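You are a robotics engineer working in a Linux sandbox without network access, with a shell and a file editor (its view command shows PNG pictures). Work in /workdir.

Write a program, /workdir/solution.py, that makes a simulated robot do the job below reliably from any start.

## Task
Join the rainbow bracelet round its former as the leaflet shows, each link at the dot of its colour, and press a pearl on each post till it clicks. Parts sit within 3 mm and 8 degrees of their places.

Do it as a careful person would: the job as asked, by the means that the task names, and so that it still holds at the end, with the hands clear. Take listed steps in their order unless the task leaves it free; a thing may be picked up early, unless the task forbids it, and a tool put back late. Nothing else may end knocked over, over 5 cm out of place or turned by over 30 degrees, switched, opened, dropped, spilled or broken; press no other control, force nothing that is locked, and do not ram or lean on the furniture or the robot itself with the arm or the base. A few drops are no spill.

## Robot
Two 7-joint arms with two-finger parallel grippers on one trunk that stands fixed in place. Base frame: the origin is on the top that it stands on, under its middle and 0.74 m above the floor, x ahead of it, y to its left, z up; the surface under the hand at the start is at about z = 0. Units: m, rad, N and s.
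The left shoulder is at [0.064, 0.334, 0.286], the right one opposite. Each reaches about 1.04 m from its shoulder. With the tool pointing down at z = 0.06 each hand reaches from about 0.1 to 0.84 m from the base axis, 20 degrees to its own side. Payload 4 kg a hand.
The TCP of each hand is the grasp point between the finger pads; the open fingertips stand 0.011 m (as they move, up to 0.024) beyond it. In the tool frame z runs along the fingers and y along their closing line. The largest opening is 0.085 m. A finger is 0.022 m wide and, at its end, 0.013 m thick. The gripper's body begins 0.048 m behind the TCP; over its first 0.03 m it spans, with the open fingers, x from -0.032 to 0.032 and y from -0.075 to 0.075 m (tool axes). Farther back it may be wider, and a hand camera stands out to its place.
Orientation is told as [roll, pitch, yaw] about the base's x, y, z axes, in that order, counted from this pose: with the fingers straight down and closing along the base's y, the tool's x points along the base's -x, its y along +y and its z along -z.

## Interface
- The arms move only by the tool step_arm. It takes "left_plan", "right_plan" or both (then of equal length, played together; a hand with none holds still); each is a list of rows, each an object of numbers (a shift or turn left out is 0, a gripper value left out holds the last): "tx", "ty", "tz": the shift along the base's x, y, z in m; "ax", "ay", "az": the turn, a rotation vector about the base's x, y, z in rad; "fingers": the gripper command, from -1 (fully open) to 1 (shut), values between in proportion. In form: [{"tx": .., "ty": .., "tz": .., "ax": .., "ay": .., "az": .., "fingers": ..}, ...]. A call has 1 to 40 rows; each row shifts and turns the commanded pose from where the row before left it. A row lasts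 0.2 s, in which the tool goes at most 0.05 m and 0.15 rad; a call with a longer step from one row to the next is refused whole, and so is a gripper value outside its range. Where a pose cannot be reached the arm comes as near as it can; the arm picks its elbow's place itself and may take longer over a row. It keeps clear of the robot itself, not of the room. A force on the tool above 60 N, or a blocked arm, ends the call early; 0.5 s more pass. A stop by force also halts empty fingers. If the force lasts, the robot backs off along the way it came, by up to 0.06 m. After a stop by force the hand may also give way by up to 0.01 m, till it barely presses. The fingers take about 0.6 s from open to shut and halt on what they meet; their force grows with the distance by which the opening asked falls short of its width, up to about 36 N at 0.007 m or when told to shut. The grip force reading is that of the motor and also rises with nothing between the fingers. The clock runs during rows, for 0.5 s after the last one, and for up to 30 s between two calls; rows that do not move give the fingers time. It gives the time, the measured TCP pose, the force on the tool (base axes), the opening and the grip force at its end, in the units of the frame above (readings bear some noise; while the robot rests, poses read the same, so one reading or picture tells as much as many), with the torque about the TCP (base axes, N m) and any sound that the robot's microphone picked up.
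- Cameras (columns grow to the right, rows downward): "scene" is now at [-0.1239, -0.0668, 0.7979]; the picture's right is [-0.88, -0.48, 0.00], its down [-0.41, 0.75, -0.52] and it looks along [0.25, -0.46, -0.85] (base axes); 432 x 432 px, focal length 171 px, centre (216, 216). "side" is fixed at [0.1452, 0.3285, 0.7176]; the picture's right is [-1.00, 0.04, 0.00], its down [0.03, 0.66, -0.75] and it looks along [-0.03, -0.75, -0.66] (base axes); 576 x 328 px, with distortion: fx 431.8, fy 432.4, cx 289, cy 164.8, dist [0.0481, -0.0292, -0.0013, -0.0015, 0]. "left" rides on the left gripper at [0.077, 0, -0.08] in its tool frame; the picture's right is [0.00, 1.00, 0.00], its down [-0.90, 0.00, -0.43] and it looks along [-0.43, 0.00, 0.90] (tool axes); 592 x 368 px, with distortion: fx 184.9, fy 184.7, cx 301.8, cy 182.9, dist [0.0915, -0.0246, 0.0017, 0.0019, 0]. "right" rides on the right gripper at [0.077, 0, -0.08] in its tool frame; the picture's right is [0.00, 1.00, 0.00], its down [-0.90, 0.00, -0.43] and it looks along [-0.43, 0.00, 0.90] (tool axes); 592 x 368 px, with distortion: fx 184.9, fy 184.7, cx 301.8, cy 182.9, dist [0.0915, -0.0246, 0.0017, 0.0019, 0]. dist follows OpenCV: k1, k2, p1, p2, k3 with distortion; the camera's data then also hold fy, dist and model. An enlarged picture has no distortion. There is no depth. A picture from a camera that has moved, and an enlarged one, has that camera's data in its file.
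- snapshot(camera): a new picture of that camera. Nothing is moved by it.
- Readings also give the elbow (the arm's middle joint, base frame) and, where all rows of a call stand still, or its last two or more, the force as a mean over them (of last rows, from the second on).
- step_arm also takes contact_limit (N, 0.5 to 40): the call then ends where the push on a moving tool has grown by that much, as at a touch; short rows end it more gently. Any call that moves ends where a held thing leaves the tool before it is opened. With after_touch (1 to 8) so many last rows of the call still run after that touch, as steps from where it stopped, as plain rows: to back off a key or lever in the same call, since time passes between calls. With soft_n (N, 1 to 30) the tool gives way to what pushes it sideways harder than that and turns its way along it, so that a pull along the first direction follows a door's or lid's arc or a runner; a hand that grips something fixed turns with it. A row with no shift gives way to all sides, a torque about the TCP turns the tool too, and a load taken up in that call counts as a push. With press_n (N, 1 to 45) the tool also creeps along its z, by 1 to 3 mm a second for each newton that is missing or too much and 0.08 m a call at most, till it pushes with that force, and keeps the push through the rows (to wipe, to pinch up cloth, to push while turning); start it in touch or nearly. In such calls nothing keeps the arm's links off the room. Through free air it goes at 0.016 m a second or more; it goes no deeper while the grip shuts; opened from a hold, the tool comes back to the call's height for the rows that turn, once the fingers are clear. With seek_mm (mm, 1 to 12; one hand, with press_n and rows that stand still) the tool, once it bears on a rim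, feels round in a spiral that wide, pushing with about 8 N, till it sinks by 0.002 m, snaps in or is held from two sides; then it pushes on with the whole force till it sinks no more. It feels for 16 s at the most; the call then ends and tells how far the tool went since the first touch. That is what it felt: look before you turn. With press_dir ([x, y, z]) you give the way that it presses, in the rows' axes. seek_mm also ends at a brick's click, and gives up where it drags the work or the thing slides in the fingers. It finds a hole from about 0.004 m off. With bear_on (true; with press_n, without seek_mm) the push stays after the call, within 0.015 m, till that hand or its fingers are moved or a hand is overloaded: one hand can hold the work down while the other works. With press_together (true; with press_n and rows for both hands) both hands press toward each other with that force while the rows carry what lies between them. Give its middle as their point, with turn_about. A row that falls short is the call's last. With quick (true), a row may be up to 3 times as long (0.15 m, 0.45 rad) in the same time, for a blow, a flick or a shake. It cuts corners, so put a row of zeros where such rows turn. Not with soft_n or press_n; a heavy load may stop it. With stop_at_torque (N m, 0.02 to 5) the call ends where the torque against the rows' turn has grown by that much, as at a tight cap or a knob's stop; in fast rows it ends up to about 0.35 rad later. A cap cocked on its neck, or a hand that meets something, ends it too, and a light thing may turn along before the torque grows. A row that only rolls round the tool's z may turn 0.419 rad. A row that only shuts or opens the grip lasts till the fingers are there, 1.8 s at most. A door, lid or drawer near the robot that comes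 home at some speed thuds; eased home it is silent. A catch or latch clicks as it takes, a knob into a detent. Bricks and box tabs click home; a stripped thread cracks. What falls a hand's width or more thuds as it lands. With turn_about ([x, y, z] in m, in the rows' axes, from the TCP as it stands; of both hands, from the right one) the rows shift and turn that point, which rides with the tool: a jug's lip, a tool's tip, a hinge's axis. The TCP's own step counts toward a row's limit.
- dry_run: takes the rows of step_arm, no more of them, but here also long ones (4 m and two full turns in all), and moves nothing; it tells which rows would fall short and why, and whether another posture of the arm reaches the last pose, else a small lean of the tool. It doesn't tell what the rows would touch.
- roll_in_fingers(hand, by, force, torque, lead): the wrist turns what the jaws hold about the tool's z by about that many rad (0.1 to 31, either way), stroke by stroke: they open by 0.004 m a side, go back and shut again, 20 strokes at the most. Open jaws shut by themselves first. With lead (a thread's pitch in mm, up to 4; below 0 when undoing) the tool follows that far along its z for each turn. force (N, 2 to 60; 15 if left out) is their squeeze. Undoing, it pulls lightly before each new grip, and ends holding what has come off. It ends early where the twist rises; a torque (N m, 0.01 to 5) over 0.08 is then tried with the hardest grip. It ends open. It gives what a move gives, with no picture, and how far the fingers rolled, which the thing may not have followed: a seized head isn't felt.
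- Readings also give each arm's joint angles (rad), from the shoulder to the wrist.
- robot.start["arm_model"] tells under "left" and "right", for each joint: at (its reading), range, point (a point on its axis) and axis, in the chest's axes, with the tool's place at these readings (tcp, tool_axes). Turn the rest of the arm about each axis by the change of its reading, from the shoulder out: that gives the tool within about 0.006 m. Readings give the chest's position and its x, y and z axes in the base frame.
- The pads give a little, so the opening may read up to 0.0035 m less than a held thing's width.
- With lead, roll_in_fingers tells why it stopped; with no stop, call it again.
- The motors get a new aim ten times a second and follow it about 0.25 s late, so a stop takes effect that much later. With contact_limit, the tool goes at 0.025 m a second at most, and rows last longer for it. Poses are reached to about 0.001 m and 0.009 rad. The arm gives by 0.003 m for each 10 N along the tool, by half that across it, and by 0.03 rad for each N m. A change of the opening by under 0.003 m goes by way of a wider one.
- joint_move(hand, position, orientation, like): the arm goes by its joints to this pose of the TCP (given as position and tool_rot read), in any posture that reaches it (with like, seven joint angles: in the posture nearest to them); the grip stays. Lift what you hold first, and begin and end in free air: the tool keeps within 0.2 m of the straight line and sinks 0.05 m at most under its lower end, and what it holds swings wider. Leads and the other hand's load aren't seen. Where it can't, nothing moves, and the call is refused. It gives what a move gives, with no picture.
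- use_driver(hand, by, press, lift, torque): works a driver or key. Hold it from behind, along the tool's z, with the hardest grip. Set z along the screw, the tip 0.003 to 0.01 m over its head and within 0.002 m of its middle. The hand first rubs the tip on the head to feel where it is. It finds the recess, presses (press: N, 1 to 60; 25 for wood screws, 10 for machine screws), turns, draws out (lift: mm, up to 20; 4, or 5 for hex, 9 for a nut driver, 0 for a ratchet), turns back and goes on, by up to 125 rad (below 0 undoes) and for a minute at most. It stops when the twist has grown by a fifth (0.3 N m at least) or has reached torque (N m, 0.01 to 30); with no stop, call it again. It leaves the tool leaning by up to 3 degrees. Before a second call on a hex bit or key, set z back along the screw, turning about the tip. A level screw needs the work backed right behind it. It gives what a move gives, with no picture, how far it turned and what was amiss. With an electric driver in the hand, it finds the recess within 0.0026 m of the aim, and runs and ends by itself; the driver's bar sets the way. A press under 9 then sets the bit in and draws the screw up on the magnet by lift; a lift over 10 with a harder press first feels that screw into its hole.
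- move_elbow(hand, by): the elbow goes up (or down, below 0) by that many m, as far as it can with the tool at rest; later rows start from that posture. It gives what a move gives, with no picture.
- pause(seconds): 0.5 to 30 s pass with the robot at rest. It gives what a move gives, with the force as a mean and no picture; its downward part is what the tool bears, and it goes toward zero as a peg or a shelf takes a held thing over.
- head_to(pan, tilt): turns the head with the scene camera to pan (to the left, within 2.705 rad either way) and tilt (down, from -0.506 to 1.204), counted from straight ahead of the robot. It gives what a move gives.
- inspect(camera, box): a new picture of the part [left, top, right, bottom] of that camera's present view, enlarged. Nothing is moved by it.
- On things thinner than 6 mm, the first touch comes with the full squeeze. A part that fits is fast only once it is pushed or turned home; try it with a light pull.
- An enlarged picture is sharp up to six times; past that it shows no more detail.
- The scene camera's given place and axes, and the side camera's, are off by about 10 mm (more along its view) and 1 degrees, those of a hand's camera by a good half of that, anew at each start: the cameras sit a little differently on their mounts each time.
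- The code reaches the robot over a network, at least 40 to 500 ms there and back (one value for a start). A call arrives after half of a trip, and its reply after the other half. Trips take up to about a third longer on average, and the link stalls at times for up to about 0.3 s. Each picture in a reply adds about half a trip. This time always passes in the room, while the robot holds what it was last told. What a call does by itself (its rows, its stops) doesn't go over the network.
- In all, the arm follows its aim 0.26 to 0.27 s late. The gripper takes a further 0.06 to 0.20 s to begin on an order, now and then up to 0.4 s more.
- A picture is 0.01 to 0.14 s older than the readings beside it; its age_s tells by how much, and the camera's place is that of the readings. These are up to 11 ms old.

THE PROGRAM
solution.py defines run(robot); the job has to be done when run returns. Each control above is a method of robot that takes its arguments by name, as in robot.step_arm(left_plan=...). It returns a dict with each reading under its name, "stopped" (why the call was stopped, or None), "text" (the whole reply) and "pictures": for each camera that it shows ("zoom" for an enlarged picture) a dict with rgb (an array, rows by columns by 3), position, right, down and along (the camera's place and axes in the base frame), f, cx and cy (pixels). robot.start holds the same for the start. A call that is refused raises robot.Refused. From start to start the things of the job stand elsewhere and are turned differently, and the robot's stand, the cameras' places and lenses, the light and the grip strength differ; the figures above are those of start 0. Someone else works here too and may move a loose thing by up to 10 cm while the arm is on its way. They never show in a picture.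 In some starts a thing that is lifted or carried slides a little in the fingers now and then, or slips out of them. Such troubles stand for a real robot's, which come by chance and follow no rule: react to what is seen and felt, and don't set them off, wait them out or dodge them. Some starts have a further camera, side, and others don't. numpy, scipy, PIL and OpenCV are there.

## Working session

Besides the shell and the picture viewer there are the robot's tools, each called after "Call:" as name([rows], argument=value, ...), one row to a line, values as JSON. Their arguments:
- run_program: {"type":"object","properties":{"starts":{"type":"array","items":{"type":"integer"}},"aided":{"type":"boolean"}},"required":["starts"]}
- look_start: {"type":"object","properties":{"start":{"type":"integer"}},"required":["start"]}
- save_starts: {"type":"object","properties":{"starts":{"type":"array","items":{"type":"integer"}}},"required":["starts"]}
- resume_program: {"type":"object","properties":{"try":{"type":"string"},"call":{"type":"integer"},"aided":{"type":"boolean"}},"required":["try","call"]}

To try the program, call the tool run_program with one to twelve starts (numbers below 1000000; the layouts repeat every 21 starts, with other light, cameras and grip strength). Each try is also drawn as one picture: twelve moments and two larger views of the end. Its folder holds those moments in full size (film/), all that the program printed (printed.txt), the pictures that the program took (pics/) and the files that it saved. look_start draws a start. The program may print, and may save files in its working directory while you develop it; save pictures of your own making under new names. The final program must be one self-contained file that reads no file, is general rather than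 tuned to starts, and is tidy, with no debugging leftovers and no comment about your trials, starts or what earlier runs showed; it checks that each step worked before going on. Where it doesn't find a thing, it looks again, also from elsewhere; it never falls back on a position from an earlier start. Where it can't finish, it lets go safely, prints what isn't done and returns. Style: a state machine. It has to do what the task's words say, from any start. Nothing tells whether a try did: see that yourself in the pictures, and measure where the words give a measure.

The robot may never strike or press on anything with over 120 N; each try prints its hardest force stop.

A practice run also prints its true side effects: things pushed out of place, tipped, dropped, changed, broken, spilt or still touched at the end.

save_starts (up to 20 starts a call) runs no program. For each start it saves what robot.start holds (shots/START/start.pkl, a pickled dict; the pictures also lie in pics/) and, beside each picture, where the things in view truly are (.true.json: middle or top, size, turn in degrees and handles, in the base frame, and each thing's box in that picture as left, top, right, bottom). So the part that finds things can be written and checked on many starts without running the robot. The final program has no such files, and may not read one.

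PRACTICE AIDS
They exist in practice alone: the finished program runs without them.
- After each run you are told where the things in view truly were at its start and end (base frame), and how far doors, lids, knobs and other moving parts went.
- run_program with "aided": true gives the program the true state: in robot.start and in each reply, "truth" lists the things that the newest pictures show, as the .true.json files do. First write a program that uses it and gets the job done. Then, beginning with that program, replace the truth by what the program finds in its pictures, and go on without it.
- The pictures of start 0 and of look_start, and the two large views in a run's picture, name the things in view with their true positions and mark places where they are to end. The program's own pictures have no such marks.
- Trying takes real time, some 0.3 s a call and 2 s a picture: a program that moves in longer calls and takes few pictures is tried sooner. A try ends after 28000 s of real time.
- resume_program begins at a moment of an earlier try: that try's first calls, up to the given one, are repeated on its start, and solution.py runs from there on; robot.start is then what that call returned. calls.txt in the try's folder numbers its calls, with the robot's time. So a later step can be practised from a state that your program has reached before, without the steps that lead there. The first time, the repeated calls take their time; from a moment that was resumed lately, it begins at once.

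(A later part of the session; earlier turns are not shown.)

```bash
cd /workdir && wc -l dev/src/*.py && cat solution.py && cat dev/brief.sh
```

```text
  283 dev/src/10_base.py
  240 dev/src/20_vision.py
  110 dev/src/22_finding.py
   72 dev/src/25_arm.py
  194 dev/src/30_hand.py
  158 dev/src/40_scene.py
  273 dev/src/50_planner.py
  180 dev/src/55_lookout.py
  343 dev/src/60_job.py
 1853 total
import sys; sys.path.insert(0,'/workdir/dev')
from devtrace import run
#!/bin/bash
# usage: brief.sh NNN  -> one block per start with the unusual log lines
for d in /workdir/runs/$1_start*; do echo "== $(basename $d) $(tail -1 $d/log.txt | cut -c1-16) hands:$(grep -c CHANGE_HANDS $d/log.txt) stage:$(grep -c 'plan .* STAGE' $d/log.txt) setdowns:$(grep -c SET_DOWN $d/log.txt) picks:$(grep -c PICK $d/log.txt) searches:$(grep -c SEARCH $d/log.txt) close:$(grep -c CLOSELY $d/log.txt) | $(tail -1 $d/printed.txt | cut -c1-80)"; grep -E "REFUSED|!!|LET_GO|Traceback|Error|no plan|none|again None|examine|stopped: [a-z]|heard: [^s]" $d/log.txt | cut -c1-${2:-170} | head -${3:-8}; done
```

```bash
cd /workdir && cat dev/src/10_base.py dev/src/20_vision.py
```

```text
"""Builds the rainbow bracelet on its former and caps each post with a pearl.

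The job is a state machine (class Job). One hand does the work, the other is parked. The hand's
camera is calibrated on the former's dots. Every part is located by fitting its shape to the
edges in enlarged pictures: before the pick, again in the fingers, and once more where it was put.
"""
import contextlib
import functools
import itertools
from collections import Counter, namedtuple

import cv2
import numpy as np
from scipy.optimize import least_squares
from scipy.spatial.transform import Rotation

MM = 0.001
DEG = np.pi / 180
UP = np.array([0.0, 0.0, 1.0])

# The kit. Seen from above, the colours run clockwise round the former.
RING_COLOURS = ("red", "orange", "yellow", "green", "blue", "purple")
POST_COLOURS = ("red", "yellow", "blue")
LEAFLET_ORDER = ("blue", "yellow", "orange", "green", "purple")
RING_RADIUS = 36 * MM
CHORD_RADIUS = RING_RADIUS * np.cos(30 * DEG)
DOT_RING, DOT_RADIUS = 52 * MM, 5.5 * MM
DISC_RADIUS, DISC_HEIGHT = 66 * MM, 12.3 * MM
BOSS_RADIUS, BOSS_HEIGHT = 27.5 * MM, 6 * MM
PIN_HEIGHT = 3 * MM
LINK_HALF_WIDTH, LINK_HEIGHT, TAB_HEIGHT, BODY_ANGLE = 5.95 * MM, 20.7 * MM, 10.5 * MM, 18 * DEG
POST_RADIUS, POST_TIP_RADIUS, POST_HEIGHT, HOLE_RADIUS = 2.5 * MM, 1.5 * MM, 29 * MM, 3 * MM
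PEARL_RADIUS, PEARL_HEIGHT, PEARL_SEAT_HEIGHT = 6.66 * MM, 11.3 * MM, 21.3 * MM
BRACELET_TOP = DISC_HEIGHT + PEARL_SEAT_HEIGHT + PEARL_HEIGHT
FELT_HEIGHT = 5 * MM
LEAFLET_WIDTH, LEAFLET_HEIGHT, LEAFLET_DEPTH, LEAFLET_LEAN = 0.42, 0.265, 0.195, 27 * DEG

# Colour: first hue, last hue (degrees), least saturation.
HUES = {"red": (340, 9, 0.42), "orange": (10, 25, 0.56), "yellow": (39, 62, 0.40), "green": (95, 165, 0.27),
        "blue": (216, 242, 0.36), "purple": (248, 300, 0.26), "wood": (20, 40, 0.32)}


# ---------------------------------------------------------------- poses (4 x 4 matrices)

def rotation(vector):
    return Rotation.from_rotvec(vector).as_matrix()


def pose(position=(0, 0, 0), axes=np.eye(3)):
    matrix = np.eye(4)
    matrix[:3, :3], matrix[:3, 3] = axes, position
    return matrix


def shift(x=0.0, y=0.0, z=0.0):
    return pose((x, y, z))


def turn(x=0.0, y=0.0, z=0.0):
    return pose(axes=rotation([x, y, z]))


def inverse(matrix):
    return pose(-matrix[:3, :3].T @ matrix[:3, 3], matrix[:3, :3].T)


def apply(matrix, points):
    return np.asarray(points) @ matrix[:3, :3].T + matrix[:3, 3]


def carried(matrices, points):
    """The points under each of many poses."""
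    return points @ matrices[:, :3, :3].transpose(0, 2, 1) + matrices[:, None, :3, 3]


def difference(start, end):
    """The shift and the rotation vector that lead from one pose to another, in base axes."""
    return end[:3, 3] - start[:3, 3], Rotation.from_matrix(end[:3, :3] @ start[:3, :3].T).as_rotvec()


def interpolate(start, end, length, angle):
    """Poses after start up to end, at most that length and angle apart."""
    move, spin = difference(start, end)
    count = int(max(1, np.ceil(norm(move) / length), np.ceil(norm(spin) / angle)))
    return [pose(start[:3, 3] + move * k / count, rotation(spin * k / count) @ start[:3, :3])
            for k in range(1, count + 1)]


def norm(vectors):
    return np.linalg.norm(vectors, axis=-1)


def unit(vectors):
    return vectors / (norm(vectors)[..., None] + 1e-12)


def polar(radius, angle, z=0.0):
    radius, angle, z = np.broadcast_arrays(radius, angle, z)
    return np.stack([radius * np.cos(angle), radius * np.sin(angle), z], -1)


def bearing(vector):
    return np.arctan2(vector[1], vector[0])


def wrap(angle):
    return (angle + np.pi) % (2 * np.pi) - np.pi


def tilt(matrix):
    return np.arccos(np.clip(matrix[2, 2], -1, 1))


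def prism_distance(flat, z, bottom, top):
    """Signed distance to an upright prism, given the signed distance to its ground plan."""
    tall = np.maximum(bottom - z, z - top)
    return np.hypot(np.maximum(flat, 0), np.maximum(tall, 0)) + np.minimum(np.maximum(flat, tall), 0)


def cylinder_distance(points, centre, radius, bottom, top):
    return prism_distance(norm(points[..., :2] - centre[:2]) - radius, points[..., 2], bottom, top)


def box_distance(points, centre, half_sizes):
    excess = np.abs(points - centre) - half_sizes
    return norm(np.maximum(excess, 0)) + np.minimum(excess.max(-1), 0)


def capsule_distance(points, start, end, radius):
    along = np.clip((points - start) @ (end - start) / ((end - start) @ (end - start)), 0, 1)
    return norm(points - start - along[..., None] * (end - start)) - radius


# ---------------------------------------------------------------- shapes of the parts

# A way to hold a part: the closing line, the point held, the width there, how far the fingers' lowest corner
# stays over the foot of the upright part (None: only for a part that has fallen over), how much less good it
# is than the best grip, and by how many mm the fingers may be set aside and higher. Nips hold it with the very
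# corner of the pads, where room is scarce: mm up from the point, in from the pad's side, and in from its tip.
Grip = namedtuple("Grip", "axis point width low cost variants nips", defaults=[()])
SHIFTED = ((0, 0), (0, 2), (3.5, 0), (-3.5, 0))


class LinkShape:
    """An arc of the ring. Origin: at its foot, midway between its posts or holes; x points outward."""

    middle = np.array([2.4 * MM, 0, LINK_HEIGHT / 2])
    arc_centre = np.array([-CHORD_RADIUS, 0, 0])
    joints = np.array([[0, -RING_RADIUS / 2, 0], [0, RING_RADIUS / 2, 0]])

    def __init__(self, has_posts):
        self.has_posts = has_posts
        self.tab = (0.0, TAB_HEIGHT) if has_posts else (TAB_HEIGHT, LINK_HEIGHT)
        self.radii = (RING_RADIUS - LINK_HALF_WIDTH, RING_RADIUS + LINK_HALF_WIDTH)
        self.fixed_curves = self._fixed_curves()
        self.pieces = self._convex_pieces()
        self.corners = np.concatenate(self.pieces)
        self.radius = norm(self.corners - self.middle).max()
        length = RING_RADIUS + 2 * LINK_HALF_WIDTH
        across = Grip([1, 0, 0], [3.6 * MM, 0, LINK_HEIGHT], 14.4 * MM, 8.5 * MM, 0.5 * has_posts, SHIFTED)
        by_posts = Grip([0, 1, 0], [0, 0, 21 * MM], RING_RADIUS + 2 * POST_RADIUS, 13 * MM, 0.0, SHIFTED,
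                        [(up, inset, inset) for up in (2, 4) for inset in (2.5, 3.2, 4, 5.5)])
        by_low_ends = Grip([0, 1, 0], [0, 0, 7 * MM], length, None, 0.0, SHIFTED)
        by_high_ends = Grip([0, 1, 0], [0, 0, 17 * MM], length, 10.5 * MM, 0.0, SHIFTED)
        self.grips = [across, by_posts, by_low_ends] if has_posts else [across, by_high_ends]

    def _on_arc(self, radius, angle, z):
        return self.arc_centre + polar(radius, angle, z)

    def _fixed_curves(self):
        curves = [self._on_arc(radius, np.linspace(-BODY_ANGLE, BODY_ANGLE, 15), z)
                  for radius in self.radii for z in (0, LINK_HEIGHT)]
        step_end = LINK_HEIGHT if self.has_posts else 0.0
        for side, joint in zip((-1, 1), self.joints):
            for z in self.tab:
                curves += [self._on_arc(radius, side * np.linspace(BODY_ANGLE, 30 * DEG, 7), z) for radius in self.radii]
                curves.append(joint + polar(LINK_HALF_WIDTH, side * np.linspace(30, 210, 17) * DEG, z))
            curves += [self._on_arc(np.linspace(*self.radii, 9), side * BODY_ANGLE, z) for z in (step_end, TAB_HEIGHT)]
            curves += [self._on_arc(radius, side * BODY_ANGLE, np.linspace(step_end, TAB_HEIGHT, 9)) for radius in self.radii]
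            if not self.has_posts:
                curves += [joint + polar(HOLE_RADIUS, np.linspace(0, 2 * np.pi, 21), z) for z in self.tab]
        return curves

    def _convex_pieces(self):
        def sector(first, last, heights):
            return np.array([self._on_arc(r, a, z) for r in self.radii for a in (first, last) for z in heights])

        cuts = np.linspace(-BODY_ANGLE, BODY_ANGLE, 4)
        pieces = [sector(a, b, (0, LINK_HEIGHT)) for a, b in zip(cuts, cuts[1:])]
        for side, joint in zip((-1, 1), self.joints):
            end = [joint + polar(LINK_HALF_WIDTH, side * np.linspace(30, 210, 7) * DEG, z) for z in self.tab]
            pieces.append(np.concatenate([sector(side * BODY_ANGLE, side * 30 * DEG, self.tab)] + end))
            if self.has_posts:
                pieces.append(np.concatenate([joint + polar(POST_RADIUS, np.arange(8) * 45 * DEG, z)
                                              for z in (TAB_HEIGHT, POST_HEIGHT)]))
        return pieces

    @property
    def coloured_pieces(self):
        return [piece for piece in self.pieces if piece[:, 2].max() <= LINK_HEIGHT]

    def distance(self, points):
        x, y, z = points[..., 0], np.abs(points[..., 1]), points[..., 2]
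        radius, angle = np.hypot(x + CHORD_RADIUS, y), np.arctan2(y, x + CHORD_RADIUS)
        band, from_joint = np.abs(radius - RING_RADIUS) - LINK_HALF_WIDTH, np.hypot(x, y - RING_RADIUS / 2)
        tabs = prism_distance(np.where(angle < 30 * DEG, band, from_joint - LINK_HALF_WIDTH), z, *self.tab)
        body = prism_distance(np.maximum(band, (angle - BODY_ANGLE) * radius), z, 0, LINK_HEIGHT)
        if self.has_posts:
            return np.minimum(np.minimum(tabs, body), prism_distance(from_joint - POST_RADIUS, z, 0, POST_HEIGHT - MM))
        return np.maximum(np.minimum(tabs, body), HOLE_RADIUS - from_joint)

    def contour(self, eye):
        """The edges seen from eye: points, tangents, and which of them border on the link's colour."""
        curves, steel = list(self.fixed_curves), []
        for joint in self.joints:
            heading, reach = bearing(eye - joint), max(norm((eye - joint)[:2]), 7 * MM)
            for side in (-1, 1):
                graze = heading + side * np.arccos(LINK_HALF_WIDTH / reach)
                if wrap(graze * np.sign(joint[1]) - 120 * DEG) ** 2 < (90 * DEG) ** 2:
                    curves.append(joint + polar(LINK_HALF_WIDTH, graze, np.linspace(*self.tab, 9)))
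                if self.has_posts:
                    graze = heading + side * np.arccos(POST_RADIUS / reach)
                    steel.append(joint + polar(POST_RADIUS, graze, np.linspace(TAB_HEIGHT, POST_HEIGHT - MM, 13)))
            if self.has_posts:
                steel.append(joint + polar(POST_TIP_RADIUS, np.linspace(0, 2 * np.pi, 11), POST_HEIGHT))
        points = np.concatenate([(c[1:] + c[:-1]) / 2 for c in curves + steel])
        tangents = unit(np.concatenate([c[1:] - c[:-1] for c in curves + steel]))
        coloured = np.arange(len(points)) < sum(len(c) - 1 for c in curves)
        sight = points[:, None] + unit(eye - points)[:, None] * (np.geomspace(0.6, 50, 24) * MM)[:, None]
        seen = self.distance(sight).min(1) > -0.15 * MM
        return points[seen], tangents[seen], coloured[seen]


class PearlShape:
    """A rounded barrel with its hole below. Origin: the middle of its foot."""

    middle = np.array([0, 0, PEARL_HEIGHT / 2])
    profile = np.array([[4.68, 0], [5.6, 0.7], [6.2, 1.6], [6.56, 3], [6.66, 5], [6.61, 7], [6.4, 8.2], [5.95, 9.2],
                        [5.2, 10.1], [4.27, 10.7], [2.54, 11.15], [0, 11.3]]) * MM
    radius = 8 * MM
    grips = [Grip([0, 1, 0], [0, 0, 6 * MM], 2 * PEARL_RADIUS, 1.8 * MM, 0.0, ((0, 0), (0, 1.2), (2, 0), (-2, 0)),
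                  [(-0.4, 3, 1.5), (-0.4, 2.6, 1.4)])]

    def __init__(self):
        self.corners = np.concatenate([polar(r, np.arange(12) * 30 * DEG, z) for r, z in self.profile])

    def distance(self, points):
        rounding = 2.5 * MM
        return cylinder_distance(points, np.zeros(2), PEARL_RADIUS - rounding, rounding, PEARL_HEIGHT - rounding) - rounding

    def contour(self, eye):
        sight = unit(eye - self.middle)
        across = unit(np.cross(sight, UP + [1e-3, 0, 0]))
        angles = np.arange(60)[:, None] * 6 * DEG
        normals = np.cos(angles) * across + np.sin(angles) * np.cross(sight, across)
        support = np.stack([norm(normals[:, :2]), normals[:, 2]], 1) @ self.profile.T
        radius, z = self.profile[support.argmax(1)].T
        points = polar(radius, np.arctan2(normals[:, 1], normals[:, 0]), z)
        return points, np.cross(normals, sight), np.zeros(len(points), bool)


POST_LINK, HOLE_LINK, PEARL = LinkShape(True), LinkShape(False), PearlShape()


def shape_of(kind):
    return PEARL if kind == "pearl" else POST_LINK if kind in POST_COLOURS else HOLE_LINK


def dot_places(former):
    return apply(former, polar(DOT_RING, -60 * DEG * np.arange(6)))


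def seat_of(former, colour):
    return former @ turn(z=-60 * DEG * RING_COLOURS.index(colour)) @ shift(x=CHORD_RADIUS)


def pearl_seats(former):
    return [former @ pose(polar(RING_RADIUS, (30 - 60 * post) * DEG, PEARL_SEAT_HEIGHT)) for post in range(6)]


def resting(shape, place, floor):
    """The pose, moved up or down so that the part stands on a floor of that height."""
    return shift(z=floor - apply(place, shape.corners)[:, 2].min()) @ place


# ---------------------------------------------------------------- pictures

class View:
    """A picture with its camera. The mount (shift, rotation vector) corrects the camera's told pose."""

    def __init__(self, picture, mount=np.zeros(6)):
        self.rgb = np.ascontiguousarray(picture["rgb"])
        self.height, self.width = self.rgb.shape[:2]
        left, _, right = np.linalg.svd(np.array([picture["right"], picture["down"], picture["along"]]).T)
        self.told = pose(picture["position"], left @ right)
        self.focal = np.array([picture["f"], picture.get("fy") or picture["f"]])
        self.centre = np.array([picture["cx"], picture["cy"]]) - 0.5
        self.distortion = np.zeros(5) if picture.get("dist") is None else np.array(picture["dist"], float)
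        self._hsv = self._gradients = None
        self.tool = None
        self.screens = []  # Tests of which points the hand and its load hide.
        self.remount(mount)

    def remount(self, mount):
        self.camera = self.told @ pose(mount[:3], rotation(mount[3:]))
        self.eye = self.camera[:3, 3]

    def project(self, points):
        """Pixels of points; those behind the camera land far outside the picture."""
        local = (np.asarray(points) - self.eye) @ self.camera[:3, :3]
        ahead = local[..., 2] > 0.3 * norm(local)
        depth = np.where(ahead, local[..., 2], 1.0)
        x, y = local[..., 0] / depth, local[..., 1] / depth
        if self.distortion.any():
            k1, k2, p1, p2, k3 = self.distortion
            r2 = x * x + y * y
            ahead = ahead & (r2 < 4.0)
            gain = 1 + r2 * (k1 + r2 * (k2 + r2 * k3))
            x, y = x * gain + 2 * p1 * x * y + p2 * (r2 + 2 * x * x), y * gain + p1 * (r2 + 2 * y * y) + 2 * p2 * x * y
        return np.where(ahead[..., None], np.stack([x, y], -1) * self.focal + self.centre, -1e4)

    def rays(self, pixels):
        flat = (np.asarray(pixels, float).reshape(-1, 1, 2) - self.centre) / self.focal
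        flat = cv2.undistortPoints(flat, np.eye(3), self.distortion).reshape(np.shape(pixels))
        return unit(np.concatenate([flat, np.ones_like(flat[..., :1])], -1)) @ self.camera[:3, :3].T

    def on_plane(self, pixels, z):
        rays = self.rays(pixels)
        return self.eye + rays * ((z - self.eye[2]) / np.minimum(rays[..., 2], -0.02))[..., None]

    def pixels_per_metre(self, point):
        return self.focal[0] / max((point - self.eye) @ self.camera[:3, 2], 0.02)

    def box_round(self, point, span):
        """The part of the picture round a point that shows about span metres from top to bottom."""
        size = np.array([self.width, self.height])
        half = size / 2 * np.clip(span * self.pixels_per_metre(point) / self.height, 1 / 6, 1)
        centre = np.clip(self.project(point), half, size - half)
        return np.round(np.r_[centre - half, centre + half]).astype(int).tolist()

    def contains(self, pixels, border=2):
        return ((pixels >= border) & (pixels < np.array([self.width, self.height]) - 1 - border)).all(-1)

    @staticmethod
    def sample(image, pixels):
        pixels = np.asarray(pixels, np.float32)
        if pixels.ndim == 2:
            return View.sample(image, pixels[None])[0]
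        return cv2.remap(image, pixels[..., 0], pixels[..., 1], cv2.INTER_LINEAR)

    @property
    def hsv(self):
        if self._hsv is None:
            self._hsv = cv2.cvtColor(cv2.GaussianBlur(self.rgb.astype(np.float32) / 255, (0, 0), 0.6), cv2.COLOR_RGB2HSV)
        return self._hsv

    def mask(self, colour, pale=False):
        """The pixels of a colour; with pale also those that glare has thinned, unless they could be wood."""
        first, last, saturation = HUES[colour]
        hue, sat, value = cv2.split(self.hsv)
        if pale:
            saturation = np.where((hue > 21) & (hue < 44), saturation, 0.7 * saturation)
        return (((hue - first) % 360 <= (last - first) % 360) & (sat > saturation) & (sat * value > 0.06)).astype(np.uint8)

    def edges(self, pixels, normals, reach):
        """Along each normal: the offsets tried, and the strength (0 to 1) of a like-directed edge at each."""
        if self._gradients is None:
            image = cv2.GaussianBlur(np.log(self.rgb.astype(np.float32) + 40), (0, 0), 1.0)
            self._gradients = [cv2.Sobel(image, cv2.CV_32F, dx, 1 - dx, scale=1 / 8) for dx in (1, 0)]
        step = 0.5
        offsets = np.arange(-np.ceil(reach / step) - 1, np.ceil(reach / step) + 2) * step
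        places = pixels[:, None] + normals[:, None] * offsets[:, None]
        gx, gy = (cv2.remap(g, *places.astype(np.float32).transpose(2, 0, 1), cv2.INTER_CUBIC) for g in self._gradients)
        nx, ny = normals.T[:, :, None, None]
        across, along = norm(gx * nx + gy * ny), norm(gy * nx - gx * ny)
        before, here, after = across[:, :-2], across[:, 1:-1], across[:, 2:]
        peak = (here > before) & (here >= after)
        fine = np.where(peak, 0.5 * (before - after) / np.minimum(before - 2 * here + after, -1e-9), 0)
        aligned = (here ** 2 / (here ** 2 + along[:, 1:-1] ** 2 + 1e-12)) ** 3
        return offsets[1:-1] + step * fine, peak * aligned * here ** 2 / (here ** 2 + 0.045 ** 2), places[:, 1:-1]


def match_edges(view, points, tangents, spread, allowed=None):
    """For model edge points: their pixels, normals, the offset to the nearest edge seen, and its weight."""
    pixels = view.project(points)
    direction = view.project(points + 0.1 * MM * tangents) - pixels
    normals = unit(direction[:, ::-1] * [1, -1])
    offsets, strength, places = view.edges(pixels, normals, 2.5 * spread)
    if allowed is not None:
        strength = strength * allowed(places)
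    likelihood = strength * np.exp(-0.5 * (offsets / spread) ** 2)
    total = likelihood.sum(1)
    sharp = likelihood ** 2
    usable = view.contains(pixels) & (norm(direction) > 0.02 * MM * view.pixels_per_metre(points.mean(0)))
    return pixels, normals, (sharp * offsets).sum(1) / (sharp.sum(1) + 1e-12), usable * total / (total + 0.25), usable


Fit = namedtuple("Fit", "pose score")
# How far from the model's edges (mm) the picture's edges are sought, round by round.
WIDE_SEARCH, NARROW_SEARCH = (1.5, 1.0, 0.7, 0.5, 0.35, 0.25, 0.18, 0.18), (0.5, 0.35, 0.25, 0.18, 0.18)


def fit_shape(views, kind, start, freedom, spreads=WIDE_SEARCH, others=(), axes=np.eye(3)):
    """Fit a part's edges to the pictures.

    freedom: how far the part may be from start, as three shifts (mm) and three turns (degrees) along
    the axes. others: parts that may stand before it. The score is the share of the part's edges that
    are seen where the fitted pose puts them.
    """
    shape, current = shape_of(kind), start.copy()
    stiffness = np.diag(1 / (np.array(freedom) * np.repeat([MM, DEG], 3))) @ np.kron(np.eye(2), axes.T)
    nearby = [None if kind == "pearl" else cv2.dilate(view.mask(kind, pale=True), np.ones((7, 7), np.uint8)).astype(np.float32)
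              for view in views]
    score = 0.0
    for spread in spreads:
        outlines = []
        for view in views:
            points, tangents, coloured = shape.contour(apply(inverse(current), view.eye))
            keep = np.ones(len(points), bool)
            for hides in view.screens + [other.hides for other in others]:
                keep &= ~hides(apply(current, points), view.eye)
            outlines.append((points[keep], tangents[keep], coloured[keep]))
        for _ in range(2):
            middle = apply(current, shape.middle)
            drift = np.r_[middle - apply(start, shape.middle), difference(start, current)[1]]
            rows, wanted, found, sought = [stiffness], [-stiffness @ drift], 0.0, 0
            for view, near, (points, tangents, coloured) in zip(views, nearby, outlines):
                if len(points) < 6:
                    continue
                points = apply(current, points)
                width = max(spread * MM * view.pixels_per_metre(middle), 0.9)
                allowed = None if near is None else (
                    lambda places: np.where(coloured[:, None], 0.15 + 0.85 * View.sample(near, places), 1.0))
                pixels, normals, offsets, weights, usable = match_edges(view, points, tangents @ current[:3, :3].T, width, allowed)
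                slope = np.stack([((view.project(points + 0.1 * MM * axis) - pixels) * normals).sum(1)
                                  for axis in np.eye(3)], 1) / (0.1 * MM)
                scale = np.sqrt(weights) / (1.5 * width)
                rows.append(np.hstack([slope, np.cross(points - middle, slope)]) * scale[:, None])
                wanted.append(offsets * scale)
                found, sought = found + weights.sum() / 0.8, sought + usable.sum()
            step = np.linalg.lstsq(np.vstack(rows), np.concatenate(wanted), rcond=None)[0]
            current = shift(*(middle + step[:3])) @ turn(*step[3:]) @ shift(*-middle) @ current
            score = found / max(sought, 20)
    return Fit(current, score)


def silhouette(view, pieces, part_pose):
    image = np.zeros((view.height, view.width), np.uint8)
    pixels = np.round(view.project(apply(part_pose, np.concatenate(pieces))) * 4).astype(np.int32)
    for corners in np.split(pixels, np.cumsum([len(piece) for piece in pieces])[:-1]):
        cv2.fillConvexPoly(image, cv2.convexHull(corners), 1, shift=2)
    return image


def blobs(mask, least=3):
    """Connected patches of a mask: centre, area and the patch's own mask."""
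    count, labels, stats, centres = cv2.connectedComponentsWithStats(mask)
    return [(centres[k], stats[k, cv2.CC_STAT_AREA], labels == k) for k in range(1, count)
            if stats[k, cv2.CC_STAT_AREA] >= least]


def plane_area(view, pixel, z):
    """The area of the level plane z that one pixel covers."""
    a, b, c = view.on_plane(pixel + np.array([[0, 0], [1, 0], [0, 1]]), z)
    return norm(np.cross(b - a, c - a))


# ---------------------------------------------------------------- the former

def find_former(view, z=DISC_HEIGHT):
    """The former's pose from its coloured dots, with the pixels of those seen; None if it isn't seen."""
    spots = []
    for index, colour in enumerate(RING_COLOURS):
        for centre, area, _ in blobs(view.mask(colour), 6):
            if 0.4 < area * plane_area(view, centre, z) / (np.pi * DOT_RADIUS ** 2) < 1.7:
                spots.append((index, centre, view.on_plane(centre, z)))
    wood, best, best_count = view.mask("wood").astype(np.float32), None, 2
    model = dot_places(np.eye(4))
    for (i, _, a), (j, _, b) in itertools.combinations(spots, 2):
        if i == j or abs(norm(b - a) / norm(model[j] - model[i]) - 1) > 0.15:
            continue
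        guess = turn(z=bearing(b - a) - bearing(model[j] - model[i]))
        guess[:3, 3] = (a + b) / 2 - apply(guess, (model[i] + model[j]) / 2)
        places = dot_places(guess)
        seen = {k: centre for k, centre, place in spots if norm(place - places[k]) < 7 * MM}
        face = apply(guess, polar(DOT_RING, (30 + 60 * np.arange(6)) * DEG + 12 * DEG))
        if len(seen) > best_count and View.sample(wood, view.project(np.vstack([face, guess[:3, 3]]))).mean() > 0.4:
            best, best_count = (guess, seen), len(seen)
    return best


def calibrate(sightings, former):
    """The camera's mount and the former's pose from (view, dots seen) pairs, and the misfit in pixels."""
    def unpack(x):
        for view, _ in sightings:
            view.remount(x[:6])
        return pose(x[6:9], rotation([0, 0, x[9]]))

    def prior(x):
        return 0.3 * np.r_[x[:3] / (6 * MM), x[3:6] / (0.7 * DEG), (x[8] - DISC_HEIGHT) / (3 * MM)]

    def centre_misfit(x):
        places = dot_places(unpack(x))
        return np.concatenate([view.project(places[k]) - pixel for view, dots in sightings for k, pixel in dots.items()] + [prior(x)])

    def rim_misfit(x, targets):
        points = apply(unpack(x), rims)
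        return np.concatenate([((view.project(points) - pixels) * normals).sum(1) * weights
                               for (view, _), (pixels, normals, weights) in zip(sightings, targets)] + [prior(x)])

    angles = np.arange(24) * 15 * DEG
    rims = (dot_places(np.eye(4))[:, None] + polar(DOT_RADIUS, angles)).reshape(-1, 3)
    tangents = np.tile(polar(1.0, angles + 90 * DEG), (6, 1))
    x = np.r_[np.zeros(6), former[:3, 3], bearing(former[:3, 0])]
    x = least_squares(centre_misfit, x, loss="soft_l1", f_scale=0.5, x_scale=0.01).x
    for spread in (2.0, 1.2):
        former, targets = unpack(x), []
        for view, dots in sightings:
            pixels, normals, offsets, weights, _ = match_edges(view, apply(former, rims), tangents @ former[:3, :3].T, spread)
            targets.append((pixels + normals * offsets[:, None], normals, (weights > 0.4) & np.repeat([k in dots for k in range(6)], 24)))
        solution = least_squares(rim_misfit, x, args=(targets,), loss="cauchy", f_scale=0.4, x_scale=0.01)
        x = solution.x
    return x[:6], unpack(x), np.median(np.abs(solution.fun[solution.fun != 0]))
```

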